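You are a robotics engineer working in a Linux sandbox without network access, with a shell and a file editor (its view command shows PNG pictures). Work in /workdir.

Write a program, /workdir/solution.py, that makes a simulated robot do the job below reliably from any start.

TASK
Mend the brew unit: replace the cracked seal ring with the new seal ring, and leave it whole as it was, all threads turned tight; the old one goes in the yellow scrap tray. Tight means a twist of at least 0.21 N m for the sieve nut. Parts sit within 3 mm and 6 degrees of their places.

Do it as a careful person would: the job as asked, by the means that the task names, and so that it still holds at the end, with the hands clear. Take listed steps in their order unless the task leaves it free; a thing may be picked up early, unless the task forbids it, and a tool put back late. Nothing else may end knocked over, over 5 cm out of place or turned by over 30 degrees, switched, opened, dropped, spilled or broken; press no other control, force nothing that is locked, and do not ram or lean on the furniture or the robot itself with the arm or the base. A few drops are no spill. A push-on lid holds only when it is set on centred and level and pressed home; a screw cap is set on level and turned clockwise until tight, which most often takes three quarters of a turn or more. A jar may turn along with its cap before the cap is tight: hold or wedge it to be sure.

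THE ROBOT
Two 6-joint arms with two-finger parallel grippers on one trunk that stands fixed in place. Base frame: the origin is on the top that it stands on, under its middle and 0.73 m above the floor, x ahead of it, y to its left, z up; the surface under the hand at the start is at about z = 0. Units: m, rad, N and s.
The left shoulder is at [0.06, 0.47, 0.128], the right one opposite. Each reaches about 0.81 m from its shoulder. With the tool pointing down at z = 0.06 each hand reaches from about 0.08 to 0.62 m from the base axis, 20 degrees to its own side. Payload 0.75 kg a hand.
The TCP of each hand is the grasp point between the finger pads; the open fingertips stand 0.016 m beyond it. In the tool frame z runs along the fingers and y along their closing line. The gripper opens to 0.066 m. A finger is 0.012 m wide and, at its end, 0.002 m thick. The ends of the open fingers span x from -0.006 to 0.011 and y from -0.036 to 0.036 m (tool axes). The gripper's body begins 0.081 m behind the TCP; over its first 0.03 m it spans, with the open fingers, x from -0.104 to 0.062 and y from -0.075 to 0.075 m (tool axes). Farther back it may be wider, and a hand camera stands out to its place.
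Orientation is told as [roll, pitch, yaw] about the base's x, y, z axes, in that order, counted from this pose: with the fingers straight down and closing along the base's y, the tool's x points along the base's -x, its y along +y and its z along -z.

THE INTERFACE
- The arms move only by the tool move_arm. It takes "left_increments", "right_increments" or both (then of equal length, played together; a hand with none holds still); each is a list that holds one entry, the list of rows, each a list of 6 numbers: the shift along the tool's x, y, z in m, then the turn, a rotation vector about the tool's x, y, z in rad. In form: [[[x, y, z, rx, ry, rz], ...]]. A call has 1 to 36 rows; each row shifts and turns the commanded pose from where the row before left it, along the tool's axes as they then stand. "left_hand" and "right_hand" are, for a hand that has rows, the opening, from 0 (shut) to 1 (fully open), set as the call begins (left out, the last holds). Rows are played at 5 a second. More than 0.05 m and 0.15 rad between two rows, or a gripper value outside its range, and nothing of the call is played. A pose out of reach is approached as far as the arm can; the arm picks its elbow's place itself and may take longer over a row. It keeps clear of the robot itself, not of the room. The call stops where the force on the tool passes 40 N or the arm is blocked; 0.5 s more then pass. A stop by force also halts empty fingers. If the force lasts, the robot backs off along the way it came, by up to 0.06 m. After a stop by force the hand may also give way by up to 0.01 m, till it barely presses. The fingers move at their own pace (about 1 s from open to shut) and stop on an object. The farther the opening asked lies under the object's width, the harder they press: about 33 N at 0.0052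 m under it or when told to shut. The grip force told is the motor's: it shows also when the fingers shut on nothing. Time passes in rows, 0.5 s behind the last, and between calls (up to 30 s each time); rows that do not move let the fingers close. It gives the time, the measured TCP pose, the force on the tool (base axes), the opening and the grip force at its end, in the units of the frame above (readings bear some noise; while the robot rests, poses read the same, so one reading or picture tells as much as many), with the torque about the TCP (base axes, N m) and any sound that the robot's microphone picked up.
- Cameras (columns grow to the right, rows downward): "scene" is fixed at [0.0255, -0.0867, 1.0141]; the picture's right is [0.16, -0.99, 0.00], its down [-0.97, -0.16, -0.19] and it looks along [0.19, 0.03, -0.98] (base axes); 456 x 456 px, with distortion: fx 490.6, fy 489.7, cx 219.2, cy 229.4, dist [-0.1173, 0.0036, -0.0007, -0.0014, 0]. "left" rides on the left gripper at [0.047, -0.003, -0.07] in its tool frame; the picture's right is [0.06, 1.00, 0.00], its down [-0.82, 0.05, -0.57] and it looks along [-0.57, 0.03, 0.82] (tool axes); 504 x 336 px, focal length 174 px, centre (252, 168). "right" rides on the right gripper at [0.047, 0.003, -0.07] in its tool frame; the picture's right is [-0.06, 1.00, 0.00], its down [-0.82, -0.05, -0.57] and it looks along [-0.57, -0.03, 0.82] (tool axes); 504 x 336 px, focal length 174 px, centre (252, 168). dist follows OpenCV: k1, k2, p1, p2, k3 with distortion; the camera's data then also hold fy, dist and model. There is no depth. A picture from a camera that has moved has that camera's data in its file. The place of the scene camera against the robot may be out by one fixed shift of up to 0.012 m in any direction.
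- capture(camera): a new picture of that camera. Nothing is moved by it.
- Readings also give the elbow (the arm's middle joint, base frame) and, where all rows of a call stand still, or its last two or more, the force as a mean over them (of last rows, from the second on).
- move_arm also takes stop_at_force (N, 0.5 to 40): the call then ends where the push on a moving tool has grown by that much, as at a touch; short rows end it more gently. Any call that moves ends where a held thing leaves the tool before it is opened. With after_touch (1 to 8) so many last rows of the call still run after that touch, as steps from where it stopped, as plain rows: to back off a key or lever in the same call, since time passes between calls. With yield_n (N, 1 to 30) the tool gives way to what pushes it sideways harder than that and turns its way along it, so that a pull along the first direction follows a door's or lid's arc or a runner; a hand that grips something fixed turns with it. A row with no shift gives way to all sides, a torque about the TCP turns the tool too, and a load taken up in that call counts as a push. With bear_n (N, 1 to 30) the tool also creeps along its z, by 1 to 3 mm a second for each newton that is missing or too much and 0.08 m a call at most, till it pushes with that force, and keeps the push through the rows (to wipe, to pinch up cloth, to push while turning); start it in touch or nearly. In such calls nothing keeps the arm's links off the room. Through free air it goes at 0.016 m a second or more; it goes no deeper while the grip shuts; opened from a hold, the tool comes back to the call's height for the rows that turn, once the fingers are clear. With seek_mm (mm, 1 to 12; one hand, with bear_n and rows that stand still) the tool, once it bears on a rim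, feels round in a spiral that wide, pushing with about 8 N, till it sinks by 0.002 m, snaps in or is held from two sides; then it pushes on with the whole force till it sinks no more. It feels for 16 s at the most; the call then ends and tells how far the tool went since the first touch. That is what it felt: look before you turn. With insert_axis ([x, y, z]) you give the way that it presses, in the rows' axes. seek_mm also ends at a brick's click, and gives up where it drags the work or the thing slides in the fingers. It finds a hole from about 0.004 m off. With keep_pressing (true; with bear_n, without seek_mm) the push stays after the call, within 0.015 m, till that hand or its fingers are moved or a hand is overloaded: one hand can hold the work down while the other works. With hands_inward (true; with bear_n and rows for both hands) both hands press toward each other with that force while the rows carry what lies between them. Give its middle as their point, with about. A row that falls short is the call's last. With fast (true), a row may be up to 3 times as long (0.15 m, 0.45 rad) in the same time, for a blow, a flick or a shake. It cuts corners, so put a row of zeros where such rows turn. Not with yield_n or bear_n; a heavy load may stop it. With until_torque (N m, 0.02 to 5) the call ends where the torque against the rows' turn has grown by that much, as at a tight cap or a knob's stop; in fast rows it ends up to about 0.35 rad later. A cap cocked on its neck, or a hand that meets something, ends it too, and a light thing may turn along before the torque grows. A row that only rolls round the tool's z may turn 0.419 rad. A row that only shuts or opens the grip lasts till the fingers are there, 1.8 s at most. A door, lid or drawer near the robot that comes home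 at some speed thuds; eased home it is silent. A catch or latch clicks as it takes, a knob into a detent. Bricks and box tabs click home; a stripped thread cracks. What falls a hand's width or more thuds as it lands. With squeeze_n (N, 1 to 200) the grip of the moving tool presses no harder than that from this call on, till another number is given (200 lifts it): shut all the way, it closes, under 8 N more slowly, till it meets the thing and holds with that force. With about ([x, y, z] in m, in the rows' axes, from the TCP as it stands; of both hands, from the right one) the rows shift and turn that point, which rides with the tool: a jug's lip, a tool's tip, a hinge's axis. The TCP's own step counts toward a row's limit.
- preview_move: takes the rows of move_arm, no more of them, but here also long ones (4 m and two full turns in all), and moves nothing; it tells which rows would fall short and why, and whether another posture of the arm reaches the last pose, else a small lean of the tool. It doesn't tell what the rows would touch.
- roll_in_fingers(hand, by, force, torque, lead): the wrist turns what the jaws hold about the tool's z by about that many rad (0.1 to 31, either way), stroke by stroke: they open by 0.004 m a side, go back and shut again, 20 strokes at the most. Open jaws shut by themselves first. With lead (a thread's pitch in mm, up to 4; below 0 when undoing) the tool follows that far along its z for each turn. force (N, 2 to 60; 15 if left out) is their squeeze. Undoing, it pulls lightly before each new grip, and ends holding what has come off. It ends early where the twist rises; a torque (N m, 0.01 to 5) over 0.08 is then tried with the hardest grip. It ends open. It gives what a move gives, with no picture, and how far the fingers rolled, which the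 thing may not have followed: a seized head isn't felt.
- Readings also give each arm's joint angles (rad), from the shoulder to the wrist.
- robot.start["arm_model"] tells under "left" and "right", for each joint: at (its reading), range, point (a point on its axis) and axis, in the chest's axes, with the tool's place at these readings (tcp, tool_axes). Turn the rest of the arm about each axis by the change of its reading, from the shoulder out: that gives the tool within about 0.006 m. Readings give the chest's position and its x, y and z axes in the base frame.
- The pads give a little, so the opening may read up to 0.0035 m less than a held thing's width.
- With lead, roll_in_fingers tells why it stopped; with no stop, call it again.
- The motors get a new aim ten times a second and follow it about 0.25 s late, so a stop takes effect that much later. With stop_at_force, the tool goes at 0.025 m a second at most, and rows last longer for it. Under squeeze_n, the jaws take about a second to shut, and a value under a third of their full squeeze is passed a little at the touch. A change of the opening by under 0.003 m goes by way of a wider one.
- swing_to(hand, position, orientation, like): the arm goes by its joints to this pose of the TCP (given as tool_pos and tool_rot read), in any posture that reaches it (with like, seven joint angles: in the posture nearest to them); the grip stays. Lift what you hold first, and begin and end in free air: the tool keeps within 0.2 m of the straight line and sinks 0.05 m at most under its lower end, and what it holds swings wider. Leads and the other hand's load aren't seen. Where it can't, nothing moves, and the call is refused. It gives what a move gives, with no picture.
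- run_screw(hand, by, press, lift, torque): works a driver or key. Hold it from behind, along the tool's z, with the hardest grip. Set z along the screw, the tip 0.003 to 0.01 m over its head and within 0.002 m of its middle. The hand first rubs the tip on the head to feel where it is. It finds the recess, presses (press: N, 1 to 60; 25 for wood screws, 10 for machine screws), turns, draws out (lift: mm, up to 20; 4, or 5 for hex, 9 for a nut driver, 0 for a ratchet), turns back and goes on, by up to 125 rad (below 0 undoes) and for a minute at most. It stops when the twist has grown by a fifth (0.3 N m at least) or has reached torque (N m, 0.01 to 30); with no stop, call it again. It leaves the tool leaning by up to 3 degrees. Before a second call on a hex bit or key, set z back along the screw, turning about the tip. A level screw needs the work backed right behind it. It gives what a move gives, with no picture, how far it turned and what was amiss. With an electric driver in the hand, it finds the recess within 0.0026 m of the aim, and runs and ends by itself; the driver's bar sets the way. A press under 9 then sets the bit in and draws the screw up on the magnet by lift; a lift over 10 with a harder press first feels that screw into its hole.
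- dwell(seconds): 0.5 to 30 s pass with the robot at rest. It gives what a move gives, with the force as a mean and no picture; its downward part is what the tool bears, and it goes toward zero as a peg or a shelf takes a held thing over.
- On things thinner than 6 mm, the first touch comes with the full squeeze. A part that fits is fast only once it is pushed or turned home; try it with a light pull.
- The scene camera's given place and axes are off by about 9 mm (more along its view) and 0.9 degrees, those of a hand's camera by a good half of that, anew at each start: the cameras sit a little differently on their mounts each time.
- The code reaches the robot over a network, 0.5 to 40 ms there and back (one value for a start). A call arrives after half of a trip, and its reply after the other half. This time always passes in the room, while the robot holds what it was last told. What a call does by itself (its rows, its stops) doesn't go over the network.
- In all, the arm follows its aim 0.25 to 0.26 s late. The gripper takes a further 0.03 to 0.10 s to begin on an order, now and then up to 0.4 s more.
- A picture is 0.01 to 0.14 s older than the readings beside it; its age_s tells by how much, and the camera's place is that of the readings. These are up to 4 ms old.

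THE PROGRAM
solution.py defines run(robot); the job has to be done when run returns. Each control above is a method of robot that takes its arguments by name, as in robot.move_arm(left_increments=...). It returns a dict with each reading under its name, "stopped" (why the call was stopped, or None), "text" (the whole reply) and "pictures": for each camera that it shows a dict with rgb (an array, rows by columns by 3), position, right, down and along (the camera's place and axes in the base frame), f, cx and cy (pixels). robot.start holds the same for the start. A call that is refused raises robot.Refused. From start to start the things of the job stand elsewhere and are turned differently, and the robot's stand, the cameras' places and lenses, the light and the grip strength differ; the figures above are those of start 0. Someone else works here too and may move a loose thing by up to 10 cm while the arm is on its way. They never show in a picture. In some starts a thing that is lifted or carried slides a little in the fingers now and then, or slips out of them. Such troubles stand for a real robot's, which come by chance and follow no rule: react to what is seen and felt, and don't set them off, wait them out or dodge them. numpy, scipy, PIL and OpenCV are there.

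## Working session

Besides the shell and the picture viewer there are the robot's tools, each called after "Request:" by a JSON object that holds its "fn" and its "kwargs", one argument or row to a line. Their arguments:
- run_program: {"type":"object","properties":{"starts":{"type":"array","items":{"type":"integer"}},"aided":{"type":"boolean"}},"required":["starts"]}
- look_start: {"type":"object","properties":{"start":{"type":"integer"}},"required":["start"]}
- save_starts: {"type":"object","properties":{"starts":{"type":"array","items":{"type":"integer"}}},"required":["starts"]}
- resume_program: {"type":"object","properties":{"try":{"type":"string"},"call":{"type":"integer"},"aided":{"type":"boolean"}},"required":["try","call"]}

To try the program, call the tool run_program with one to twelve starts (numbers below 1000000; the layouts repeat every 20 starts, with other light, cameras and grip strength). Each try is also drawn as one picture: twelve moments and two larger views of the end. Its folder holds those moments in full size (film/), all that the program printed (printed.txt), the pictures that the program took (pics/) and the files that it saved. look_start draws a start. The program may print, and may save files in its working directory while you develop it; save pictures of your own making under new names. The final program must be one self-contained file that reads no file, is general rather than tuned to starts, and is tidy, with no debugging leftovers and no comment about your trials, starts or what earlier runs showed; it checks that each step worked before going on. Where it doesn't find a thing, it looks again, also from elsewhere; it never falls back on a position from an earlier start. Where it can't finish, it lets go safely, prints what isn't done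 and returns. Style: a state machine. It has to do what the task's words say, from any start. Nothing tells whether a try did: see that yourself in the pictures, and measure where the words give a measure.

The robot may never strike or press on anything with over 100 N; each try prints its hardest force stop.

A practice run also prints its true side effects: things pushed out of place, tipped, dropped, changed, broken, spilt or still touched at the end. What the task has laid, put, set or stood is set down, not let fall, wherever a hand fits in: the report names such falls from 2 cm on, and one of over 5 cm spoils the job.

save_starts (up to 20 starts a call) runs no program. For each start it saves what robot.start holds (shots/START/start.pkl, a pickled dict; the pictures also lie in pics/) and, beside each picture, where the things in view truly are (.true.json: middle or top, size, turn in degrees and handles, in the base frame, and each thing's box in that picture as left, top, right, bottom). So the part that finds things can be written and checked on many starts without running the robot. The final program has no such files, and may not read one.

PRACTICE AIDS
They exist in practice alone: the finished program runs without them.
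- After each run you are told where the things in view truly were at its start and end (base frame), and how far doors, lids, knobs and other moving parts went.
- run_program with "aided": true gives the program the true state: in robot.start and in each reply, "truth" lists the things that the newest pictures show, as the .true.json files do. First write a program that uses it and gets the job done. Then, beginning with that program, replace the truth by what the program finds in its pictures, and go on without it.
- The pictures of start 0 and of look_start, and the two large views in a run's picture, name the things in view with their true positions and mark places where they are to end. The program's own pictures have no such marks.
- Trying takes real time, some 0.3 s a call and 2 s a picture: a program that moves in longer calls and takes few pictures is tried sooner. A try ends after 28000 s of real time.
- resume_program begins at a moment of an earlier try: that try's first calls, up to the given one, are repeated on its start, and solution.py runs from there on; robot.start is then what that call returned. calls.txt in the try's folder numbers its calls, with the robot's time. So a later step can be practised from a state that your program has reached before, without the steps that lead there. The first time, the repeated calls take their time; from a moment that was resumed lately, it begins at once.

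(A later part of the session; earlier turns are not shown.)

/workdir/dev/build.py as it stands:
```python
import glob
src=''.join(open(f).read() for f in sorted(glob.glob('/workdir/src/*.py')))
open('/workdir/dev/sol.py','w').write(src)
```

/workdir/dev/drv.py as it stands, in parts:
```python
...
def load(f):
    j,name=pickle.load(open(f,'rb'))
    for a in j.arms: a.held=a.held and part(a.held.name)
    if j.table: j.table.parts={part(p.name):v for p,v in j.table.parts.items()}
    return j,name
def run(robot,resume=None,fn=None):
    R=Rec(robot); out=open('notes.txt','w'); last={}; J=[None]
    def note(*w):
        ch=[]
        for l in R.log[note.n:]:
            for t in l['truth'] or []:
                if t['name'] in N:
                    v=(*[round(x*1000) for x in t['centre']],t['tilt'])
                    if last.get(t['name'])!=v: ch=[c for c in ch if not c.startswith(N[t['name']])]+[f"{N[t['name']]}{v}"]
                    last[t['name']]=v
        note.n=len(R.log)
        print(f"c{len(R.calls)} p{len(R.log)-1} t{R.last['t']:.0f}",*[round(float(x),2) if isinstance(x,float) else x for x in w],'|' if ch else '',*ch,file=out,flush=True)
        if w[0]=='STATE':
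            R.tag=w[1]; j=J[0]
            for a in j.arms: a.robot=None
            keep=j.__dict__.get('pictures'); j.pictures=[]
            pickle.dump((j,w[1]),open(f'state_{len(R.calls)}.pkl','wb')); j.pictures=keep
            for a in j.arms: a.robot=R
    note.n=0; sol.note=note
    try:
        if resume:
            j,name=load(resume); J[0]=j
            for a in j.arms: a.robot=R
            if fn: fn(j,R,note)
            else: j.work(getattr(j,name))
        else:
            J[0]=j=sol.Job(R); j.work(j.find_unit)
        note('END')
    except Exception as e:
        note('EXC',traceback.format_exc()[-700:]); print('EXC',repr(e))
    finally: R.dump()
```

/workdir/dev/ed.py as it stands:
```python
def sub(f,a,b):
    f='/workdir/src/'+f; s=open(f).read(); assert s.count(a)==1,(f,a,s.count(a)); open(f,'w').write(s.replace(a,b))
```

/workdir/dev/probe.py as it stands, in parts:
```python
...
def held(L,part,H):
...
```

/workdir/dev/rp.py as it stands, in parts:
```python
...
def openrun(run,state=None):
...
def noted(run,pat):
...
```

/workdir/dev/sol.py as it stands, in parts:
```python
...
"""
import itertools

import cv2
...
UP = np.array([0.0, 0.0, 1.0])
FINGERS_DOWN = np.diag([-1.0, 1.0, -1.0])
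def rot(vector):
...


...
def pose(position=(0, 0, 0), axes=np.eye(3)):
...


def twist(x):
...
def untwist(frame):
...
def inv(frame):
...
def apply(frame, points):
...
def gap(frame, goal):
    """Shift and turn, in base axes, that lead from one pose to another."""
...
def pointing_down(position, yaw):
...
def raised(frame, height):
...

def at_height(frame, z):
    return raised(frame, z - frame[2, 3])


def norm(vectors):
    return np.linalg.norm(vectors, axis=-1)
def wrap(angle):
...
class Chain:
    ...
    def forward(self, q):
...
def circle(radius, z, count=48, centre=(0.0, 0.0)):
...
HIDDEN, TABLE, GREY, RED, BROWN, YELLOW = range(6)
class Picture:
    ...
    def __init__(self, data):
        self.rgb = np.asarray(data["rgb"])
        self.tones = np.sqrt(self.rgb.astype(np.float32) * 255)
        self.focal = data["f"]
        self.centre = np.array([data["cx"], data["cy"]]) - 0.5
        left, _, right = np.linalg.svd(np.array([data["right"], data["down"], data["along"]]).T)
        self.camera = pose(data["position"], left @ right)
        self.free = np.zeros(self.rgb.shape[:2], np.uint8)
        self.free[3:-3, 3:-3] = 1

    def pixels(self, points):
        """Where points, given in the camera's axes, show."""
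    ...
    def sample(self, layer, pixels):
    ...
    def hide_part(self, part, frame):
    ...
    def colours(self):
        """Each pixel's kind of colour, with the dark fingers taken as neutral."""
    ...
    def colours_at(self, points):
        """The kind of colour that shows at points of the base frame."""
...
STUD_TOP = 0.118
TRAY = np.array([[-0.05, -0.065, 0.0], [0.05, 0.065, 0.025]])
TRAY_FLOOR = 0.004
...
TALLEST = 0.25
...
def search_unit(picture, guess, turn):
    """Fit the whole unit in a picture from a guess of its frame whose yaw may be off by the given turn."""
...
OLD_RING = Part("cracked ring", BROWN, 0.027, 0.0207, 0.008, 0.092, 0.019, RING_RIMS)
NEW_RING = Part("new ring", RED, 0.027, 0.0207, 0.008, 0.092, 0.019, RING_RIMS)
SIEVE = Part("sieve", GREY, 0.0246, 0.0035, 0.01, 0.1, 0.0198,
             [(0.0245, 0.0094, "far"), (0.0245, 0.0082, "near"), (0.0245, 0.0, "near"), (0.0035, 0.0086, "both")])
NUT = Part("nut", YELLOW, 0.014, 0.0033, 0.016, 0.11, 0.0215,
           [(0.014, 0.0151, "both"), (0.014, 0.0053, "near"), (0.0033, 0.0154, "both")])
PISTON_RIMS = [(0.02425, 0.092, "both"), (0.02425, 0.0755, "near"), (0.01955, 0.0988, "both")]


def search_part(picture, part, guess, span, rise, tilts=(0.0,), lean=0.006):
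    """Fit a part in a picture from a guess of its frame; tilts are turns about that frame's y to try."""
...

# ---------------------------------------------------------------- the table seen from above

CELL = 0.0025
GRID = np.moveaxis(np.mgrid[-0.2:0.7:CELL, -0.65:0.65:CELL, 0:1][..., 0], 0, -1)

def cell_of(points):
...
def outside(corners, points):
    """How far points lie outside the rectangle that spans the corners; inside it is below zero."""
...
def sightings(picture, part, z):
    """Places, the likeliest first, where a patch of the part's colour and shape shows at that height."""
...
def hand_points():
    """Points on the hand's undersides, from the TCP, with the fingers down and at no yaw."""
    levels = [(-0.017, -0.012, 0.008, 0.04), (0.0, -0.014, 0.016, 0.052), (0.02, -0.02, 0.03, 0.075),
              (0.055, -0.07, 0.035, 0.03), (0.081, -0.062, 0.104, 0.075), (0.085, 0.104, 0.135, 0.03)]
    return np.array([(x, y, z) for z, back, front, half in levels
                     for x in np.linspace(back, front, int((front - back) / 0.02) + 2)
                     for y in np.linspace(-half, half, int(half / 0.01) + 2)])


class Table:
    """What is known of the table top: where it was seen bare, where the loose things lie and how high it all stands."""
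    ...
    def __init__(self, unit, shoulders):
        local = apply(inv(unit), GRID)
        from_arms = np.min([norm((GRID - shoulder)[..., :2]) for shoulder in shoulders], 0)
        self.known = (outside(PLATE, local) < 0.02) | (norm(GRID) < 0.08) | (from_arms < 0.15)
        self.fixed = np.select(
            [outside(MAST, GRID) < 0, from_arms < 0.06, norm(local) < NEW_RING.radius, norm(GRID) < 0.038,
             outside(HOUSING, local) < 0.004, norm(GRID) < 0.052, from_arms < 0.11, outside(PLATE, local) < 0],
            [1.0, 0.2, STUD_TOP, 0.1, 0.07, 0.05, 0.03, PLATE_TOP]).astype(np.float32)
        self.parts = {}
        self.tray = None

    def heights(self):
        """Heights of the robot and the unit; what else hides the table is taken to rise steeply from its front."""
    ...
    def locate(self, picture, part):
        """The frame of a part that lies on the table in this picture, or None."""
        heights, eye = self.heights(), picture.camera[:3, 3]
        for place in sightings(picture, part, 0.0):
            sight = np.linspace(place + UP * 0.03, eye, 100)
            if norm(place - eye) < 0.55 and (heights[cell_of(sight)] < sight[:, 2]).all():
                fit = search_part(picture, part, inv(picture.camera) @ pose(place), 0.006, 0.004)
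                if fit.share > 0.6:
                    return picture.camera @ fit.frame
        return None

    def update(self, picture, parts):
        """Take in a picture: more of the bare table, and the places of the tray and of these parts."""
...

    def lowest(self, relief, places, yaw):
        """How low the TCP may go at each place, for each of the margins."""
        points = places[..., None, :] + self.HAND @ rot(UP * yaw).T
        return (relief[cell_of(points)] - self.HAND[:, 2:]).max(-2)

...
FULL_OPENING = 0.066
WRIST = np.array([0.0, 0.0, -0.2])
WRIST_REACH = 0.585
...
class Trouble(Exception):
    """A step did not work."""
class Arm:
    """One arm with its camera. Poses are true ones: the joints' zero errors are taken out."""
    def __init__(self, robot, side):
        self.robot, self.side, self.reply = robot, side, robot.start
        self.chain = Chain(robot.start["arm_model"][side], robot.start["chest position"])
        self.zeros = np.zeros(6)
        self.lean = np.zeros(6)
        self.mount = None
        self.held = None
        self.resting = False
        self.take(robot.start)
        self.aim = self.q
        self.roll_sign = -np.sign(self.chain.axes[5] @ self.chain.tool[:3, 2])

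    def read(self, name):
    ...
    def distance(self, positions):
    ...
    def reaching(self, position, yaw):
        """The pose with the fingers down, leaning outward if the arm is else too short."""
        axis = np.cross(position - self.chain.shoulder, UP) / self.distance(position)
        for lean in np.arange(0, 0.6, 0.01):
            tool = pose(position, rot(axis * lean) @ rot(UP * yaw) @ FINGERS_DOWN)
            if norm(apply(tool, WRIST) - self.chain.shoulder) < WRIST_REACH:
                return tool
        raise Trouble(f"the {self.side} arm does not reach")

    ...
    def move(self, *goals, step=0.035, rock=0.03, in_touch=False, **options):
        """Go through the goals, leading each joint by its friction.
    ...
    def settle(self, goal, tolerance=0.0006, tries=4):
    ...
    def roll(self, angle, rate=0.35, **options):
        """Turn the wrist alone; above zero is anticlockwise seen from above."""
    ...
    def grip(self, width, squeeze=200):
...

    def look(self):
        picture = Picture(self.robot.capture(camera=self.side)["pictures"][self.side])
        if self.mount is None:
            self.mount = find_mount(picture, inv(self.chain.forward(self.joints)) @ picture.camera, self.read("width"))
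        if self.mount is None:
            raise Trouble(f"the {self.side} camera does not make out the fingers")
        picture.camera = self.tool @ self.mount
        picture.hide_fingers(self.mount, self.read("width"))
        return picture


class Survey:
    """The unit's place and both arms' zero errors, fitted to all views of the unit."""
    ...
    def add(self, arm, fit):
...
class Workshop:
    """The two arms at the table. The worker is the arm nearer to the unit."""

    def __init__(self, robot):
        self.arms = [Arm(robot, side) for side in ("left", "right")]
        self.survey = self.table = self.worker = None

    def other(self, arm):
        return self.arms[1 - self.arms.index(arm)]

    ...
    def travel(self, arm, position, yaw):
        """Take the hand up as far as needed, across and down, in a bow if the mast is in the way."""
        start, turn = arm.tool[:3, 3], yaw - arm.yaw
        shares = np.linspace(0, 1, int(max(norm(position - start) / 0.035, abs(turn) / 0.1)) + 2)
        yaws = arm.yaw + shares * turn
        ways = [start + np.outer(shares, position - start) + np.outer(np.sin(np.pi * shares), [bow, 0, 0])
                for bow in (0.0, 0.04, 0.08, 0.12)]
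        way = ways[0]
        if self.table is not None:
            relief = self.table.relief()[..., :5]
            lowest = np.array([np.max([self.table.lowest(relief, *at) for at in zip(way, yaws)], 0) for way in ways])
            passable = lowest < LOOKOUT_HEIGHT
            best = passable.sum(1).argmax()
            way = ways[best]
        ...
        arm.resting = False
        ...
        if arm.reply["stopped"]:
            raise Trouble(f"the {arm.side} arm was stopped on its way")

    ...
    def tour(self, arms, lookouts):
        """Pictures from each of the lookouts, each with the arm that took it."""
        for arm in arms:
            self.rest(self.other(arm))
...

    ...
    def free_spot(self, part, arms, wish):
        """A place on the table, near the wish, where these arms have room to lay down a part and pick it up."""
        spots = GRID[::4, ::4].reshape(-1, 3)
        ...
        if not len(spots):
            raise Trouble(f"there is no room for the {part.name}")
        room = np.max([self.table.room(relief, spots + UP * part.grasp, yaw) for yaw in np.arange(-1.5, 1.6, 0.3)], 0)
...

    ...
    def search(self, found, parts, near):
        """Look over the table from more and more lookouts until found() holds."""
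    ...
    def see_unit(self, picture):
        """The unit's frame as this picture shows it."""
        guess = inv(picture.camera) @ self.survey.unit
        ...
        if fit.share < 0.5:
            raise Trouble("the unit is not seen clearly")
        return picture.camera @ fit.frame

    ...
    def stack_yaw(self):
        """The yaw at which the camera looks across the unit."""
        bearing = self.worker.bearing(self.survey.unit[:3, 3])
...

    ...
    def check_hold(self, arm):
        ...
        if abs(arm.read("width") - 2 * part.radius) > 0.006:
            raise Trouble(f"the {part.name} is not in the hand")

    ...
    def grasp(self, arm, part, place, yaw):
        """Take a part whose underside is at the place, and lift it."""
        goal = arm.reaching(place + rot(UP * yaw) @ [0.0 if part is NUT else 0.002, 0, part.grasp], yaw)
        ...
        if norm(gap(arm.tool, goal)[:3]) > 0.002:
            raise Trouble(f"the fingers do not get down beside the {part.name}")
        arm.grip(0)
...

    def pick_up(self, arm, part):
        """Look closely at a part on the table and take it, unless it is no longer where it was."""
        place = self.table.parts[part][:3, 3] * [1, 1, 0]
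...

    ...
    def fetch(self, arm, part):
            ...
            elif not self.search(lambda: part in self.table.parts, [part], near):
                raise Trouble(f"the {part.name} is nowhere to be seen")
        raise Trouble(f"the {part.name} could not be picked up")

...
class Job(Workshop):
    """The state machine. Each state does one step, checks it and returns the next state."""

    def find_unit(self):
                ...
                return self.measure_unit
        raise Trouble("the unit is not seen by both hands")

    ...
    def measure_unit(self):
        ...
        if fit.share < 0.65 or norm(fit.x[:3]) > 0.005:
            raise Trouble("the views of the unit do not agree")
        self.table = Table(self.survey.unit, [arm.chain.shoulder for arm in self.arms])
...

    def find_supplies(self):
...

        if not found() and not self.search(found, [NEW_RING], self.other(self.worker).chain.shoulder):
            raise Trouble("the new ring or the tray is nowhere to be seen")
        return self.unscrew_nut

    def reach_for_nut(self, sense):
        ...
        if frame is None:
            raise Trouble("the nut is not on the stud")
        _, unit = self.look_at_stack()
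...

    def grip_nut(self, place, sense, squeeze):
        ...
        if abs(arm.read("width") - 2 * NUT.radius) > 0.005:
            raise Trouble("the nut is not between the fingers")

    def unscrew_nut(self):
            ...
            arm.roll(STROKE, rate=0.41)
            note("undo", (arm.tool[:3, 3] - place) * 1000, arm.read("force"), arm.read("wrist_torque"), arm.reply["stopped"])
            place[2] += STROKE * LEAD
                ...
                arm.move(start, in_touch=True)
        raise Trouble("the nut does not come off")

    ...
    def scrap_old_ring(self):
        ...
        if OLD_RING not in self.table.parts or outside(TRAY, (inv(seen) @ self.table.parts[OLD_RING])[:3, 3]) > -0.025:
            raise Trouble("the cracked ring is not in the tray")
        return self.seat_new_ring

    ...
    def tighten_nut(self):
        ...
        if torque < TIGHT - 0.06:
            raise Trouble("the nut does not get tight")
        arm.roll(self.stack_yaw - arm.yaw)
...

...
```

```bash
cd /workdir/dev && python3 - <<'E'
from ed import sub
sub('a_geom.py',"import itertools\n","import collections\nimport itertools\n")
sub('a_geom.py',"""def at_height(frame, z):
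    return raised(frame, z - frame[2, 3])


""","")
sub('c_things.py',"""           [(0.014, 0.0151, "both"), (0.014, 0.0053, "near"), (0.0033, 0.0154, "both")])
PISTON_RIMS = [(0.02425, 0.092, "both"), (0.02425, 0.0755, "near"), (0.01955, 0.0988, "both")]
""","""           [(0.014, 0.015, "far"), (0.0139, 0.0156, "near"), (0.014, 0.004, "near"), (0.0035, 0.015, "both")])
""")
sub('c_things.py','''    """Points on the hand's undersides, from the TCP, with the fingers down and at no yaw."""''','''    """Points on the hand's undersides, in tool axes."""''')
sub('c_things.py',"return np.array([(x, y, z) for z,","return np.array([(-x, y, -z) for z,")
sub('c_things.py',"""        self.parts = {}
        self.tray = None
""","""        self.parts = {}
        self.tray = None
        self.refuted = []     # places where a close look did not show the part that is sought
""")
sub('c_things.py',"""            if norm(place - eye) < 0.55 and (heights[cell_of(sight)] < sight[:, 2]).all():
""","""            in_view = norm(place - eye) < 0.55 and (heights[cell_of(sight)] < sight[:, 2]).all()
            if in_view and all(norm(place - refuted) > 0.015 for refuted in self.refuted):
""")
s=open('/workdir/src/c_things.py').read()
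s=s[:s.index("    def lowest(self")]+'''    def clearance(self, relief, tools):
        """How far the hand is above everything at each pose, for each of the margins."""
        tools = np.array(tools)
        points = self.HAND @ tools[:, :3, :3].transpose(0, 2, 1) + tools[:, None, :3, 3]
        return (points[..., 2:] - relief[cell_of(points)]).min(1)

    def room(self, relief, tools):
        """How much room the hand has to its sides at each pose; below zero it touches something."""
        return np.r_[-0.02, self.MARGINS][(self.clearance(relief, tools) > -0.001).sum(1)]

    def in_tray(self, part):
        return part in self.parts and outside(TRAY, (inv(self.tray) @ self.parts[part])[:3, 3]) < 0.005 - part.radius
'''
open('/workdir/src/c_things.py','w').write(s)
sub('d_arm.py',"""WRIST = np""","""FINGERTIPS = 0.017
WRIST = np""")
sub('d_arm.py',"""        self.held = None
        self.resting = False
""","""        self.held = None      # the part in the hand
        self.hold = None      # that part's frame in tool axes
        self.resting = False
""")
sub('d_arm.py',"""        \"\"\"The pose with the fingers down, leaning outward if the arm is else too short.\"\"\"
        axis = np.cross(position - self.chain.shoulder, UP) / self.distance(position)
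        for lean in np.arange(0, 0.6, 0.01):
            tool = pose(position, rot(axis * lean) @ rot(UP * yaw) @ FINGERS_DOWN)
""","""        \"\"\"The pose with the fingers down, slanted about their tips if the arm is else too short.\"\"\"
        axis = np.cross(position - self.chain.shoulder, UP) / self.distance(position)
        for slant in np.arange(0, 0.6, 0.02):
            tool = pose(position + UP * (0.008 * slant - FINGERTIPS), rot(axis * slant)) @ pointing_down(UP * FINGERTIPS, yaw)
""")
sub('d_arm.py',"""    def look(self):
""","""    def grips(self, part):
        return abs(self.read("width") - 2 * part.radius) < 0.006

    def let_go(self):
        self.grip(FULL_OPENING)
        self.held = None

    def look(self):
""")
sub('b_edges.py',"""        self.free = np.zeros(self.rgb.shape[:2], np.uint8)
        self.free[3:-3, 3:-3] = 1
""","""        self.free = self.all_free()

    def all_free(self):
        return np.pad(np.ones(self.rgb[3:-3, 3:-3, 0].shape, np.uint8), 3)
""")
E
cat > ../src/e_job.py <<'E'


# ---------------------------------------------------------------- handling the parts

REACH = 0.565         # how far from its shoulder an arm works with the fingers straight down
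HOVER = 0.06          # height of the TCP for a close look at the table
OVERVIEW = 0.16       # and for a look at the stack or round a place
LOOKOUT_HEIGHT = 0.29
REST = (0.22, 0.31, -1.5)     # x, y and yaw for the left arm, mirrored for the right
LOOKOUTS = [(0.2, 0.12, -1.5), (0.2, 0.12, -0.3), (0.12, 0.16, -0.6), (0.29, 0.14, -0.9),
            (0.24, 0.14, -2.4), (0.2, 0.26, 0.2), (0.22, 0.14, 1.4)]


class Workshop:
    """The two arms at the table. The worker is the arm nearer to the unit."""

    def __init__(self, robot):
        self.arms = [Arm(robot, side) for side in ("left", "right")]
        self.survey = self.table = self.worker = None
        self.stack = {part: UP * part.seat for part in (OLD_RING, SIEVE, NUT)}    # places in the unit's frame
        self.lost_at = np.zeros(3)

    def other(self, arm):
        return self.arms[1 - self.arms.index(arm)]

    def serving(self, position):
        """The worker, unless only the other arm reaches the position."""
        helper = self.other(self.worker)
        return self.worker if self.worker.distance(position) < max(REACH, helper.distance(position)) else helper

    @property
    def stud(self):
        return self.survey.unit[:3, 3]

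    @property
    def stack_yaw(self):
        """The yaw at which the camera looks across the unit."""
        bearing = self.worker.bearing(self.stud)
        return bearing + wrap(2 * (self.survey.place[2] - bearing)) / 2

    # ------------------------------------------------------------ getting about

    def travel(self, arm, position, yaw):
        """Take the hand up as far as needed, across and down, in a bow if the mast is in the way."""
        start, turn = arm.tool[:3, 3], yaw - arm.yaw
        shares = np.linspace(0, 1, int(max(norm(position - start) / 0.035, abs(turn) / 0.1)) + 2)
        yaws = arm.yaw + shares * turn
        ways = [start + np.outer(shares, position - start) + np.outer(np.sin(np.pi * shares), [bow, 0, 0])
                for bow in (0.0, 0.04, 0.08, 0.12)]
        way = ways[0]
        if self.table is not None:
            relief = self.table.relief()[..., :5]
            mast = relief > TALLEST + 0.01
            way = min(ways, key=lambda way: (self.table.clearance(mast, list(map(pointing_down, way, yaws))) < 0).sum())
            clearance = self.table.clearance(np.where(mast, 0.1, relief), list(map(pointing_down, way, yaws)))
            way[:, 2] = np.maximum(way[:, 2], (way[:, 2:] - clearance).max() + 0.02)
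        arm.resting = False
        arm.move(*map(arm.reaching, way, yaws), arm.reaching(position, yaw), step=0.042)
        self.check_hold(arm)
        if arm.reply["stopped"]:
            raise Trouble(f"the {arm.side} arm was stopped on its way")

    def go_to_lookout(self, arm, lookout):
        x, y, yaw = lookout
        side = np.sign(arm.chain.shoulder[1])
        self.travel(arm, np.array([x, side * y, LOOKOUT_HEIGHT]), side * yaw)

    def rest(self, arm):
        if not arm.resting:
            self.go_to_lookout(arm, REST)
            arm.resting = True

    def visit(self, arm, position, yaw):
        self.rest(self.other(arm))
        self.travel(arm, position, yaw)

    def tour(self, arms, lookouts):
        """Pictures from each of the lookouts, each with the arm that took it."""
        for arm in arms:
            self.rest(self.other(arm))
            for lookout in lookouts:
                self.go_to_lookout(arm, lookout)
                yield arm, arm.look()

    def best_yaw(self, arm, position, relief):
        """The yaw that leaves the hand most room at a position, with both fingertips level, and that room."""
        yaws = arm.bearing(position) + np.arange(-27, 28) / 10
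        unturned = arm.reaching(position, 0.0)
        tools = np.array([unturned @ pose(axes=rot(-UP * yaw)) for yaw in yaws])
        rooms = np.where(np.abs(tools[:, 2, 1]) < 0.035, self.table.room(relief, tools), -0.04)
        best = np.argmax(rooms + np.convolve(rooms, [0.1] * 5, "same") - 0.002 * np.abs(yaws))
        return yaws[best], rooms[best]

    def free_spot(self, part, arms, wish):
        """A place on the table, near the wish, where these arms have room to lay down a part and pick it up."""
        relief = self.table.relief(without=part)
        spots = GRID[::6, ::6].reshape(-1, 3)
        spots = spots[(relief[cell_of(spots)][:, -1] == 0) & (spots[:, 0] > self.worker.chain.shoulder[0])]
        distances = np.array([arm.distance(spots) for arm in arms])
        costs = 0.08 * norm(spots - wish) + 0.3 * np.maximum(distances.max(0) - REACH + 0.005, 0)
        costs[(distances.min(0) < 0.22) | (distances.max(0) > REACH + 0.065)] = np.inf
        plenty, best, spot = 0.03, -np.inf, None
        for k in np.argsort(costs):
            if plenty - costs[k] <= best:
                break
            room = min(plenty, *(self.best_yaw(arm, spots[k] + UP * part.grasp, relief)[1] for arm in arms))
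            if room > 0 and room - costs[k] > best:
                best, spot = room - costs[k], spots[k]
        if spot is None:
            raise Trouble(f"there is no room for the {part.name}")
        return spot

    # ------------------------------------------------------------ looking

    def views(self, near):
        """Pictures of the table: first round a place, then from more and more lookouts."""
        arm, above = self.serving(near), near * [1, 1, 0] + UP * OVERVIEW
        yaw, room = self.best_yaw(arm, above, self.table.relief())
        if room > 0:
            self.visit(arm, above, yaw)
            yield arm.look()
        for lookouts in ([REST] + LOOKOUTS[:2], LOOKOUTS[2:]):
            for _, picture in self.tour([arm, self.other(arm)], lookouts):
                yield picture

    def find_tray(self):
        before = self.table.tray
        for picture in self.views(self.stud if before is None else before[:3, 3]):
            self.table.update(picture, [])
            if self.table.tray is not before:
                return
        raise Trouble("the tray is nowhere to be seen")

    def find(self, part):
        """Look for a part on the stack and on the table, unless its place is known."""
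        if part in self.stack or part in self.table.parts or any(arm.held is part for arm in self.arms):
            return
        if norm((self.lost_at - self.stud)[:2]) < 0.04 and self.see_on_stack(part) is not None:
            return
        for picture in self.views(self.lost_at):
            self.table.update(picture, [part])
            if part in self.table.parts:
                return
        self.table.refuted, self.lost_at = [], self.stud
        raise Trouble(f"the {part.name} is nowhere to be seen")

    def see_unit(self, picture):
        """The unit's frame as this picture shows it."""
        guess = inv(picture.camera) @ self.survey.unit
        fit = picture.fit(unit_edges, lambda x: guess @ twist(x), [0.002] * 3 + [0.004] * 3)
        note("unit", fit.x[:3] * 1000, fit.share)
        if fit.share < 0.5:
            raise Trouble("the unit is not seen clearly")
        return picture.camera @ fit.frame

    def look_at_stack(self, back=0.0):
        self.visit(self.worker, self.stud + rot(UP * self.stack_yaw) @ [-back, 0, OVERVIEW], self.stack_yaw)
        picture = self.worker.look()
        return picture, self.see_unit(picture)

    def see_on_stack(self, part):
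        """Note where a part lies on the stack and give its tilt, or None. A slanting view shows height and tilt."""
        picture, unit = self.look_at_stack(0.06)
        self.stack.pop(part, None)
        self.lost_at = self.stud
        frame = find_on_stack(picture, unit, part)
        note("stack", part.name, frame if frame is None else untwist(frame)[:5] * 1000)
        if frame is None:
            return None
        self.stack[part] = frame[:3, 3]
        return norm(frame[:2, 2])

    def see_in_hand(self, arm):
        """Measure how the held part lies in the fingers. Gives the picture, or None if the part is not made out."""
        part, picture = arm.held, arm.look()
        beside_fingers, picture.free = picture.free, picture.all_free()
        guess = inv(arm.mount) @ arm.hold
        fit = search_part(picture, part, guess, 0.007, 0.004)
        slid = search_part(picture, part, guess, 0.007, 0.004, np.linspace(-0.45, 0.45, 7))
        note("held", part.name, fit.x[:3] * 1000, fit.hits, fit.share, slid.x[:5] * 1000, slid.hits)
        if abs(slid.x[4]) > 0.13 and slid.hits > 1.15 * fit.hits:
            fit = slid
        if fit.share < 0.45:
            return None
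        arm.hold = arm.mount @ fit.frame
        picture.free = beside_fingers
        picture.hide_part(part, fit.frame)
        return picture

    def check_hold(self, arm):
        if arm.held and not arm.grips(arm.held):
            part, arm.held, self.lost_at = arm.held, None, arm.tool[:3, 3]
            raise Trouble(f"the {part.name} is not in the hand")

    # ------------------------------------------------------------ taking and laying down

    def close_on(self, arm, part, place):
        """Shut the fingers on a part whose underside is at the place."""
        arm.grip(0)
        arm.held, arm.hold = part, inv(arm.tool) @ pose(place, rot(UP * arm.yaw))
        arm.hold[1, 3] = 0
        self.table.parts.pop(part, None)
        self.stack.pop(part, None)
        self.check_hold(arm)

    def grasp(self, arm, part, place, yaw):
        """Take a part whose underside is at the place, and lift it."""
        position = place + rot(UP * yaw) @ [0.0 if part is NUT else 0.002, 0, part.grasp]
        goal = arm.reaching(position, yaw)
        arm.move(raised(goal, 0.014))
        arm.settle(raised(goal, 0.014), 0.002)
        arm.move(goal, step=0.005)
        if not arm.reply["stopped"]:
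            arm.settle(goal, 0.001, tries=3)
        note("grasp", part.name, gap(goal, arm.tool)[:3] * 1000)
        if norm(gap(arm.tool, goal)[:3]) > 0.0025:
            raise Trouble(f"the fingers do not get down beside the {part.name}")
        self.close_on(arm, part, place)
        arm.move(arm.reaching(position + UP * 0.035, yaw), step=0.008, in_touch=True)
        self.check_hold(arm)

    def pick_up(self, arm, part):
        """Look closely at a part on the table and take it, unless it is no longer where it was."""
        place = self.lost_at = self.table.parts[part][:3, 3] * [1, 1, 0]
        yaw, room = self.best_yaw(arm, place + UP * (TRAY_FLOOR + part.grasp), self.table.relief(without=part))
        note("pick", part.name, place * 1000, yaw, room)
        self.visit(arm, place + UP * (HOVER if room >= 0 else OVERVIEW), yaw)
        del self.table.parts[part]
        self.table.update(arm.look(), [part])
        if part not in self.table.parts:
            self.table.refuted.append(place)
        elif norm((self.table.parts[part][:3, 3] - place)[:2]) < min(room + 0.004, 0.02):
            self.table.refuted = []
            self.grasp(arm, part, self.table.parts[part][:3, 3], yaw)

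    def take_off(self, part):
        _, unit = self.look_at_stack()
        self.grasp(self.worker, part, apply(unit, self.stack[part]), self.stack_yaw)

    def lay_down(self, arm, place):
        """Set the held part down with its underside at the place, and see where it lies."""
        part = arm.held
        yaw, room = self.best_yaw(arm, place + UP * part.grasp, self.table.relief())
        note("lay", part.name, place * 1000, yaw, room)
        self.visit(arm, place + UP * HOVER, yaw)
        self.see_in_hand(arm)
        goal = arm.reaching(place + UP * (FINGERTIPS + 0.0025), yaw)
        lying = goal @ arm.hold
        shift = place - lying[:3, 3] + UP * (0.0007 + part.radius * norm(lying[:2, 2]))
        goal[:3, 3] += np.maximum(shift, [-1, -1, 0])
        arm.move(raised(goal, 0.008), step=0.015)
        self.check_hold(arm)
        arm.move(goal, step=0.004)
        self.check_hold(arm)
        arm.let_go()
        self.lost_at = place
        arm.move(arm.reaching(place + UP * HOVER, yaw), step=0.015, in_touch=True)
        self.table.update(arm.look(), [part])

    def lay_aside(self, arm):
        """Lay the held part on a free spot between the unit and the arm."""
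        wish = self.stud + (arm.chain.shoulder - self.stud) * [1, 1, 0] * 0.15 / arm.distance(self.stud)
        self.lay_down(arm, self.free_spot(arm.held, [arm], wish))

    def fetch(self, arm, part):
        """Get a part into this hand from wherever it is, by way of the other hand if it lies out of reach."""
        other, reach = self.other(arm), REACH + 0.01
        for _ in range(10):
            self.find(part)
            if arm.held is part:
                return
            if other.held is part:
                between = (arm.chain.shoulder + other.chain.shoulder) / 2 * [1, 1, 0] + [0.1, 0, 0]
                spot = self.free_spot(part, self.arms, between)
                self.lay_down(other, spot)
                reach = max(reach, arm.distance(spot) + 0.015)
            elif part in self.stack:
                self.take_off(part)
            else:
                place = self.table.parts[part][:3, 3]
                self.pick_up(arm if arm.distance(place) < max(reach, other.distance(place)) else other, part)
        raise Trouble(f"the {part.name} could not be picked up")

    def park(self, part):
        """See to it that a part lies on the table."""
        self.find(part)
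        if part not in self.table.parts:
            self.fetch(self.worker, part)
            self.lay_aside(self.worker)

    # ------------------------------------------------------------ building the stack

    def over_stud(self, height):
        """The pose that has the held part level on the stud's axis at that height, and the part's way there."""
        arm = self.worker
        self.check_hold(arm)
        picture = self.see_in_hand(arm)
        if picture is None or norm(arm.hold[:2, 2]) > 0.4:
            raise Trouble(f"the {arm.held.name} lies askew in the hand")
        wanted = pose(apply(self.see_unit(picture), UP * height), rot(UP * self.stack_yaw))
        note("align", arm.held.name, gap(arm.tool @ arm.hold, wanted)[:5] * 1000)
        return wanted @ inv(arm.hold), gap(arm.tool @ arm.hold, wanted)

    def lower_onto_stack(self, entry, *heights):
        """Line the held part up with its underside at the entry's height, and lower it in stages."""
        arm, part = self.worker, self.worker.held
        self.visit(arm, self.stud + UP * (STUD_TOP + 0.012 + part.radius * norm(arm.hold[:2, 2]) + part.grasp), self.stack_yaw)
        for _ in range(3):
            goal, error = self.over_stud(entry)
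            if norm(error[:2]) < 0.0006 and abs(error[2]) < 0.002 and norm(error[3:5]) < 0.03:
                break
            arm.move(goal, step=0.01)
            self.check_hold(arm)
            arm.settle(goal, 0.0006)
        for height in heights:
            self.check_hold(arm)
            arm.move(raised(goal, height - entry), step=0.002, in_touch=height != heights[0])
            _, error = self.over_stud(height)
            if norm(error[:2]) > 0.003 or error[2] < -0.005 or norm(error[3:5]) > 0.2:
                raise Trouble(f"the {part.name} does not go on")

    def check_seat(self, part):
        tilt = self.see_on_stack(part)
        if tilt is None or tilt > 0.13 or not self.on_stud(part) or self.stack[part][2] > part.seat + 0.002:
            raise Trouble(f"the {part.name} does not sit in its place")
        self.stack[part] = UP * part.seat

    def on_stud(self, part):
        return part in self.stack and norm(self.stack[part][:2]) < 0.003

    def seat(self, part, *heights):
        arm = self.worker
        self.fetch(arm, part)
        self.lower_onto_stack(*heights, part.seat)
        arm.let_go()
        self.stack[part] = UP * part.seat
        arm.move(raised(arm.tool, 0.03), step=0.01)
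        self.check_seat(part)


# ---------------------------------------------------------------- the job

STROKE = 5.2                    # rad of one turn of the wrist
LEAD = 0.001 / (2 * np.pi)      # how far the nut travels for each rad
NUT_FREE = 0.116                # height of the nut's underside where the thread ends
TIGHT = 0.34                    # N m: well over what is asked, since the reading is rough
PATIENCE = 8                    # how often a state may fail


class Job(Workshop):
    """The state machine. Each state does one step, checks it and returns the next state."""

    def __init__(self, robot):
        super().__init__(robot)
        self.pictures = []
        self.scrapped = self.tight = False
        self.resume = None

    def work(self, state, mishaps):
        failures = collections.Counter()
        step_back = {self.measure_unit: self.find_unit, self.run_nut_down: self.unscrew_nut,
                     self.tighten_nut: self.run_nut_down}
        while state:
            note("STATE", state.__name__)
            try:
                state = state()
            except mishaps as mishap:
                print(f"{state.__name__}: {mishap}")
                note("TROUBLE", mishap)
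                failures[state] += 1
                if state == self.give_up:
                    return
                if failures[state] >= PATIENCE:
                    self.resume = self.give_up
                elif state != self.recover:
                    self.resume = state if failures[state] % 2 else step_back.get(state, state)
                state = self.recover if failures[self.recover] < PATIENCE else self.give_up

    # ------------------------------------------------------------ getting to know the table

    def find_unit(self):
        self.survey, self.table, self.pictures = None, None, []
        for arm in self.arms:
            arm.zeros = np.zeros(6)
            self.rest(arm)
            self.pictures.append((arm, arm.joints, arm.look()))
        for lookouts in (LOOKOUTS[:2], LOOKOUTS[2:]):
            for arm, picture in self.tour(self.arms[::-1], lookouts):
                self.pictures.append((arm, arm.joints, picture))
                self.sight_unit(arm, picture)
            if self.survey and len({view[0] for view in self.survey.views}) == 2:
                self.worker = min(self.arms, key=lambda arm: arm.distance(self.stud))
                return self.measure_unit
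        raise Trouble("the unit is not seen by both hands")

    def sight_unit(self, arm, picture):
        for nut in sightings(picture, NUT, NUT.seat):
            if self.survey and norm((nut - self.stud)[:2]) > 0.1:
                continue
            yaw, turn = (self.survey.place[2], 0.25) if self.survey else (0.0, np.pi)
            fit = search_unit(picture, inv(picture.camera) @ pose(nut * [1, 1, 0], rot(UP * yaw)), turn)
            if fit.share > 0.74 and fit.hits > 120:
                unit = picture.camera @ fit.frame
                self.survey = self.survey or Survey(self.arms, [*unit[:2, 3], np.arctan2(unit[1, 0], unit[0, 0])])
                self.survey.add(arm, fit)
                return

    def measure_unit(self):
        arm = self.worker
        for back, z, turn in ((-0.01, 0.2, -0.7), (0.03, 0.2, 0.5), (0.0, 0.17, 0.0)):
            self.visit(arm, self.stud + rot(UP * self.stack_yaw) @ [-back, 0, z], self.stack_yaw + turn)
            picture = arm.look()
            guess = inv(picture.camera) @ self.survey.unit
            fit = picture.fit(whole_unit_edges, lambda x: guess @ twist(x), [0.01] * 3 + [0.03] * 3, (8, 6, 4, 3, 2, 2))
            note("measure", fit.share, fit.x * 1000)
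            if fit.share > 0.65:
                self.survey.add(arm, fit)
            self.pictures.append((arm, arm.joints, picture))
        if fit.share < 0.65 or norm(fit.x[:3]) > 0.005:
            raise Trouble("the views of the unit do not agree")
        return self.map_table

    def map_table(self):
        self.table = Table(self.survey.unit, [arm.chain.shoulder for arm in self.arms])
        for arm, joints, picture in self.pictures:
            picture.camera = arm.chain.forward(joints + arm.zeros) @ arm.mount
            self.table.known |= picture.colours_at(GRID) == TABLE
        for _, _, picture in self.pictures:
            self.table.update(picture, [NEW_RING])
        if self.table.tray is None:
            self.find_tray()
        self.find(NEW_RING)
        return self.unscrew_nut

    # ------------------------------------------------------------ taking the stack apart

    def reach_for_nut(self, yaw):
        """Set the open fingers round the nut on the stud, and give the place of its underside."""
        arm = self.worker
        _, unit = self.look_at_stack()
        place = apply(unit, UP * max(self.stack[NUT][2], NUT.seat))
        arm.roll(yaw - arm.yaw)
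        arm.move(pointing_down(place + UP * NUT.grasp, yaw), step=0.008)
        return place

    def grip_nut(self, place, yaw, squeeze):
        arm = self.worker
        if abs(yaw - arm.yaw) > 0.5:
            arm.grip(0.045)
            arm.roll(yaw - arm.yaw, rate=0.41)
        arm.settle(pointing_down(place + UP * NUT.grasp, yaw), 0.0012)
        arm.grip(0, squeeze)
        if not arm.grips(NUT):
            raise Trouble("the nut is not between the fingers")

    def leave_nut(self):
        arm = self.worker
        arm.let_go()
        arm.roll(self.stack_yaw - arm.yaw)

    def unscrew_nut(self):
        arm = self.worker
        self.tight = False
        if self.see_on_stack(NUT) is None or not self.on_stud(NUT):
            return self.park_nut
        yaw = arm.bearing(self.stud) - STROKE / 2
        place = self.reach_for_nut(yaw)
        for _ in range(12):
            self.grip_nut(place, yaw, 200)
            arm.roll(STROKE, rate=0.41)
            note("undo", (arm.tool[:3, 3] - place) * 1000, arm.read("force"), arm.read("wrist_torque"), arm.reply["stopped"])
            place[2] += STROKE * LEAD
            if place[2] > NUT_FREE and arm.grips(NUT):
                place[2], start, before = NUT_FREE, arm.chain.forward(arm.aim), arm.tool[2, 3]
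                arm.move(raised(start, 0.007), step=0.004, in_touch=True)
                note("pull", (arm.tool[2, 3] - before) * 1000, arm.read("force"))
                if arm.tool[2, 3] > before + 0.003 and not arm.reply["stopped"]:
                    self.close_on(arm, NUT, arm.tool[:3, 3] - UP * NUT.grasp)
                    arm.move(raised(start, 0.02), step=0.008, in_touch=True)
                    self.check_hold(arm)
                    return self.park_nut
                if not arm.grips(NUT):
                    raise Trouble("the nut is not between the fingers")
                arm.move(start, in_touch=True)
        raise Trouble("the nut does not come off")

    def park_nut(self):
        self.find(NUT)
        if self.on_stud(NUT):
            return self.unscrew_nut
        self.park(NUT)
        return self.park_sieve

    def park_sieve(self):
        self.park(SIEVE)
        return self.seat_new_ring if self.scrapped else self.scrap_old_ring

    def scrap_old_ring(self):
        table = self.table
        arm = self.serving(table.tray[:3, 3])
        self.find(OLD_RING)
        if not table.in_tray(OLD_RING):
            self.fetch(arm, OLD_RING)
            self.find_tray()
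            arm = arm if arm.distance(table.tray[:3, 3]) < REACH + 0.02 else self.serving(table.tray[:3, 3])
            self.fetch(arm, OLD_RING)
            self.lay_down(arm, table.tray[:3, 3] + UP * TRAY_FLOOR)
        if not table.in_tray(OLD_RING):
            raise Trouble("the cracked ring is not in the tray")
        self.scrapped = True
        return self.withdraw if self.tight else self.seat_new_ring

    # ------------------------------------------------------------ putting it together

    def seat_new_ring(self):
        self.seat(NEW_RING, 0.103)
        return self.seat_sieve

    def seat_sieve(self):
        self.seat(SIEVE, STUD_TOP + 0.003, STUD_TOP - 0.008)
        return self.start_nut

    def start_nut(self):
        arm = self.worker
        self.find(NUT)
        if not self.on_stud(NUT):
            self.fetch(arm, NUT)
            self.lower_onto_stack(STUD_TOP + 0.003, NUT_FREE - 0.001)
            arm.roll(arm.bearing(self.stud) - STROKE / 2 - arm.yaw, until_torque=0.15)
            note("start", arm.tool[:3, 3] * 1000, arm.read("force"), arm.read("wrist_torque"), arm.reply["stopped"])
            self.leave_nut()
        return self.run_nut_down

    def run_nut_down(self):
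        arm = self.worker
        if self.see_on_stack(NUT) is None or not self.on_stud(NUT):
            raise Trouble("the nut is not on the stud")
        yaw = arm.bearing(self.stud) + STROKE / 2
        place = self.reach_for_nut(yaw)
        for _ in range(12):
            self.grip_nut(place, yaw, 15)
            arm.move(raised(arm.chain.forward(arm.aim), -0.001), in_touch=True)
            arm.roll(-STROKE, 0.35 if place[2] > NUT.seat + 0.0016 else 0.15, until_torque=0.12)
            note("down", (arm.tool[:3, 3] - place) * 1000, arm.read("force"), arm.read("wrist_torque"), arm.reply["stopped"])
            if arm.reply["stopped"]:
                break
            place[2] = max(place[2] - STROKE * LEAD, NUT.seat)
        self.leave_nut()
        self.check_seat(NUT)
        return self.tighten_nut

    def tighten_nut(self):
        arm = self.worker
        yaw = arm.bearing(self.stud) + 1.0
        place = self.reach_for_nut(yaw)
        arm.settle(pointing_down(place + UP * NUT.grasp, yaw), 0.0008)
        arm.roll(-0.3, rate=0.1)
        friction = arm.read("wrist_torque")[2]
        arm.grip(0)
        torques = [0.0]
        while min(torques[-2:]) < TIGHT and torques[-1] < TIGHT + 0.08 and len(torques) < 30 and arm.grips(NUT):
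            arm.roll(-np.clip((TIGHT - torques[-1]) / 2, 0.03, 0.1))
            torques.append(arm.read("wrist_torque")[2] - friction)
        note("tight", friction, np.array(torques) * 100)
        self.leave_nut()
        if np.mean(sorted(torques)[-2:]) < TIGHT - 0.06:
            raise Trouble("the nut does not get tight")
        self.check_seat(NUT)
        self.tight = True
        return self.withdraw

    # ------------------------------------------------------------ ending

    def withdraw(self):
        for arm in self.arms:
            self.rest(arm)
            self.table.update(arm.look(), [OLD_RING])
        if not self.table.in_tray(OLD_RING):
            return self.scrap_old_ring
        print("The brew unit is mended.")
        return None

    def recover(self):
        """Get the hands free and empty."""
        for arm in self.arms:
            if arm.held and not arm.grips(arm.held):
                arm.held, self.lost_at = None, arm.tool[:3, 3]
            if not arm.held and arm.read("width") > 0.01:
                arm.let_go()
            if arm.tool[2, 3] < OVERVIEW:
                arm.move(arm.reaching(arm.tool[:3, 3] + UP * 0.035, arm.yaw), step=0.008)
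            if arm.held:
                self.lay_aside(arm)
            else:
                arm.let_go()
        return self.resume

    def give_up(self):
        steps = {"the cracked ring is not in the tray": self.scrapped, "the new ring is not fitted": NEW_RING in self.stack,
                 "the sieve is not in the unit": SIEVE in self.stack, "the nut is not tightened": self.tight}
        print("Not done:", "; ".join(step for step, done in steps.items() if not done))
        for arm in self.arms:
            if arm.held:
                arm.move(raised(arm.tool, arm.held.grasp - arm.tool[2, 3]), step=0.005, stop_at_force=12)
                arm.let_go()
        for arm in self.arms:
            self.rest(arm)
        return None


def note(*words):
    pass


def run(robot):
    job = Job(robot)
    job.work(job.find_unit, (Trouble, robot.Refused))
E
python3 - <<'E'
from ed import sub
sub('c_things.py','''

# ---------------------------------------------------------------- the table seen from above
''','''

def find_on_stack(picture, unit, part):
    """The frame, in the unit's, of a part that lies on the stack, or None."""
    unit = inv(picture.camera) @ unit
    guess = unit @ pose(UP * (part.seat + 0.005))
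    fit = search_part(picture, part, guess, 0.0003, 0.009, (-0.1, 0.0, 0.1), 0.05)
    askew = search_part(picture, part, guess, 0.02, 0.012, (-0.25, 0.0, 0.25), 0.2)
    note("fits", fit.x[:5] * 1000, fit.hits, fit.share, askew.x[:5] * 1000, askew.hits, askew.share)
    if askew.hits > 1.3 * fit.hits:
        fit = askew
    face = circle(part.radius - 0.003, part.height)[:, :3]
    coloured = picture.sample(picture.colours(), picture.pixels(apply(fit.frame, face))) == part.colour
    note("colour", coloured.mean())
    return inv(unit) @ fit.frame if fit.share > 0.5 and coloured.mean() > 0.75 else None


# ---------------------------------------------------------------- the table seen from above
''')
s=open('drv.py').read().replace("j.work(getattr(j,name))","j.work(getattr(j,name),(sol.Trouble,R.Refused))").replace("j.work(j.find_unit)","j.work(j.find_unit,(sol.Trouble,R.Refused))").replace("keep=j.__dict__.get('pictures'); j.pictures=[]","keep=j.pictures,j.resume; j.pictures=[]; j.resume=j.resume and j.resume.__name__").replace("j.pictures=keep","j.pictures,j.resume=keep").replace("    return j,name\n","    if getattr(j,'resume',None): j.resume=getattr(j,j.resume)\n    return j,name\n")
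open('drv.py','w').write(s)
E
python3 build.py
cat > t33.py <<'E'
from rp import *
import sol,time
got=[]; sol.note=lambda *w:got.append(w)
for run in ['028_start0']+[f'030_start{s}' for s in (1,2,3,4)]:
    j,log,pic=openrun(run)
    for tag,parts in (('seat new',(NEW_RING,SIEVE)),('seat sieve',(SIEVE,NUT)),(r't\d+ nut',(NUT,))):
      for i in noted(run,tag)[:2]:
        a,p=pic(i); U=j.see_unit(p)
        for part in parts:
            got.clear(); f=find_on_stack(p,U,part); w=got[0]
            print(run[-1],tag[-5:],part.name,w[1]+[0,0,5,0,0],w[2],round(w[3],2),'|',w[5],round(w[6],2),'c',round(got[1][1],2),f is not None)
E
python3 t33.py | sed 's/ \+/ /g'
```

```text
0 t new new ring [ 0.1 -0.3 0.1 2.8 54.1] 66 0.64 | 67 0.65 c 1.0 True
0 t new sieve [-0.3 -0.1 -8.5 -0.6 -6.5] 52 0.57 | 66 0.7 c 0.02 False
0 sieve sieve [ 0.1 -0.4 -0.9 -13.9 46.9] 64 0.67 | 72 0.76 c 1.0 True
0 sieve nut [ -0. -0.1 -4.6 40.3 -120.7] 42 0.64 | 36 0.55 c 0.0 False
0 + nut nut [ 0.1 -0.2 5.4 -25.2 -2.1] 46 0.7 | 46 0.71 c 1.0 True
0 + nut nut [ 0.1 -0.2 0.1 -12.4 -13.3] 46 0.71 | 47 0.71 c 1.0 True
1 t new new ring [ 0.1 -0.3 0. -2.6 38.5] 79 0.74 | 79 0.74 c 0.98 True
1 t new sieve [ -0.1 -0.8 -7. 53. 117.7] 52 0.54 | 69 0.73 c 0.02 False
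1 sieve sieve [ 0.1 -0.5 -2.7 -11.7 82.2] 70 0.73 | 64 0.68 c 0.9 True
1 sieve nut [ -0.1 0.1 -5.6 -32.2 92.4] 43 0.65 | 36 0.57 c 0.0 False
1 + nut nut [ 0. -0.2 0.2 -14.5 -13.6] 48 0.74 | 50 0.77 c 1.0 True
1 + nut nut [ 0.1 -0.2 5.5 -16.6 -12.6] 50 0.77 | 51 0.78 c 1.0 True
2 t new new ring [ 0.1 -0.2 -0.1 -0.9 44.6] 70 0.65 | 70 0.65 c 0.98 True
2 t new sieve [ -0. -0.6 -6.9 48.5 142.4] 54 0.56 | 64 0.67 c 0.29 False
2 sieve sieve [ 0.1 -0.1 0.1 -8.5 47.6] 69 0.73 | 64 0.68 c 1.0 True
2 sieve nut [ -0. -0. -4.2 11.6 -110.6] 41 0.62 | 41 0.65 c 0.0 False
2 + nut nut [ 0.1 -0.3 0.2 -12.8 -6.6] 51 0.77 | 52 0.8 c 1.0 True
3 t new new ring [-0. -0.9 -0. 8.3 27.5] 72 0.67 | 74 0.69 c 0.98 True
3 t new sieve [ 0.1 -0.8 -6.5 -0.6 164.4] 55 0.58 | 62 0.66 c 0.29 False
3 sieve sieve [ 0.2 -0.1 -2.5 -7.3 88.7] 69 0.72 | 71 0.74 c 1.0 True
3 sieve nut [ -0. 0.2 -6.9 -11.5 169.3] 42 0.64 | 43 0.67 c 0.0 False
3 + nut nut [ -0. -0.2 0.5 -22.1 -17.3] 55 0.85 | 55 0.85 c 1.0 True
3 + nut nut [ 0.1 -0.1 5.6 -27.9 -7. ] 50 0.77 | 55 0.83 c 1.0 True
4 t new new ring [ 0.1 -0.7 -0.4 10.7 45.8] 61 0.57 | 69 0.64 c 0.98 True
4 t new sieve [ 0.1 -0.5 -6.6 24.2 181.3] 49 0.53 | 61 0.64 c 0.29 False
4 sieve sieve [ -0.1 -0.3 0.8 -14.8 -6.9] 62 0.66 | 65 0.69 c 1.0 True
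4 sieve nut [ 0.1 0.1 1.6 -21.3 292. ] 27 0.41 | 29 0.44 c 0.0 False
4 + nut nut [ -0. -0.4 0.1 -0.2 -27.2] 45 0.68 | 50 0.77 c 1.0 True
4 + nut nut [ 0.1 -0.5 5.7 -0.3 -16.5] 43 0.65 | 46 0.71 c 1.0 True
```

```bash
cd /workdir/dev && python3 - <<'E'
from ed import sub
s=open('/workdir/src/c_things.py').read()
a=s.index("def find_on_stack"); b=s.index("\n\n# ------",a)
s=s[:a]+'''def find_on_stack(picture, unit, part):
    """The frame, in the unit's, of a part that lies on the stack, or None."""
    unit, colours = inv(picture.camera) @ unit, picture.colours()
    guess, face = unit @ pose(UP * (part.seat + 0.005)), circle(part.radius - 0.003, part.height)[:, :3]
    best, frame = 0, None
    for span, rise, tilt, lean, odds in ((0.0003, 0.009, 0.1, 0.05, 1.3), (0.02, 0.012, 0.25, 0.2, 1.0)):
        fit = search_part(picture, part, guess, span, rise, (-tilt, 0.0, tilt), lean)
        coloured = picture.sample(colours, picture.pixels(apply(fit.frame, face))) == part.colour
        note("fits", fit.x[:5] * 1000, fit.hits, fit.share, coloured.mean())
        if fit.share > 0.45 and coloured.mean() > 0.7 and odds * fit.hits > best:
            best, frame = odds * fit.hits, inv(unit) @ fit.frame
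    return frame
'''+s[b:]
open('/workdir/src/c_things.py','w').write(s)
E
python3 build.py
cat > summ.py <<'E'
import sys,glob,re
for d in sorted(glob.glob(f'/workdir/runs/{sys.argv[1]}_start*'),key=lambda d:int(d.split('start')[-1])):
    L=open(d+'/notes.txt').read().split('\n'); print('==',d.split('/')[-1],L[-2][:40])
    for k,l in enumerate(L):
        if 'STATE' in l: st=l.split()[4]
        if re.search(sys.argv[2] if len(sys.argv)>2 else r'TROUBLE|EXC|Error| tight \S',l): print('  ',st,re.sub(' +',' ',l)[:150])
E
```

```text
(no output)
```

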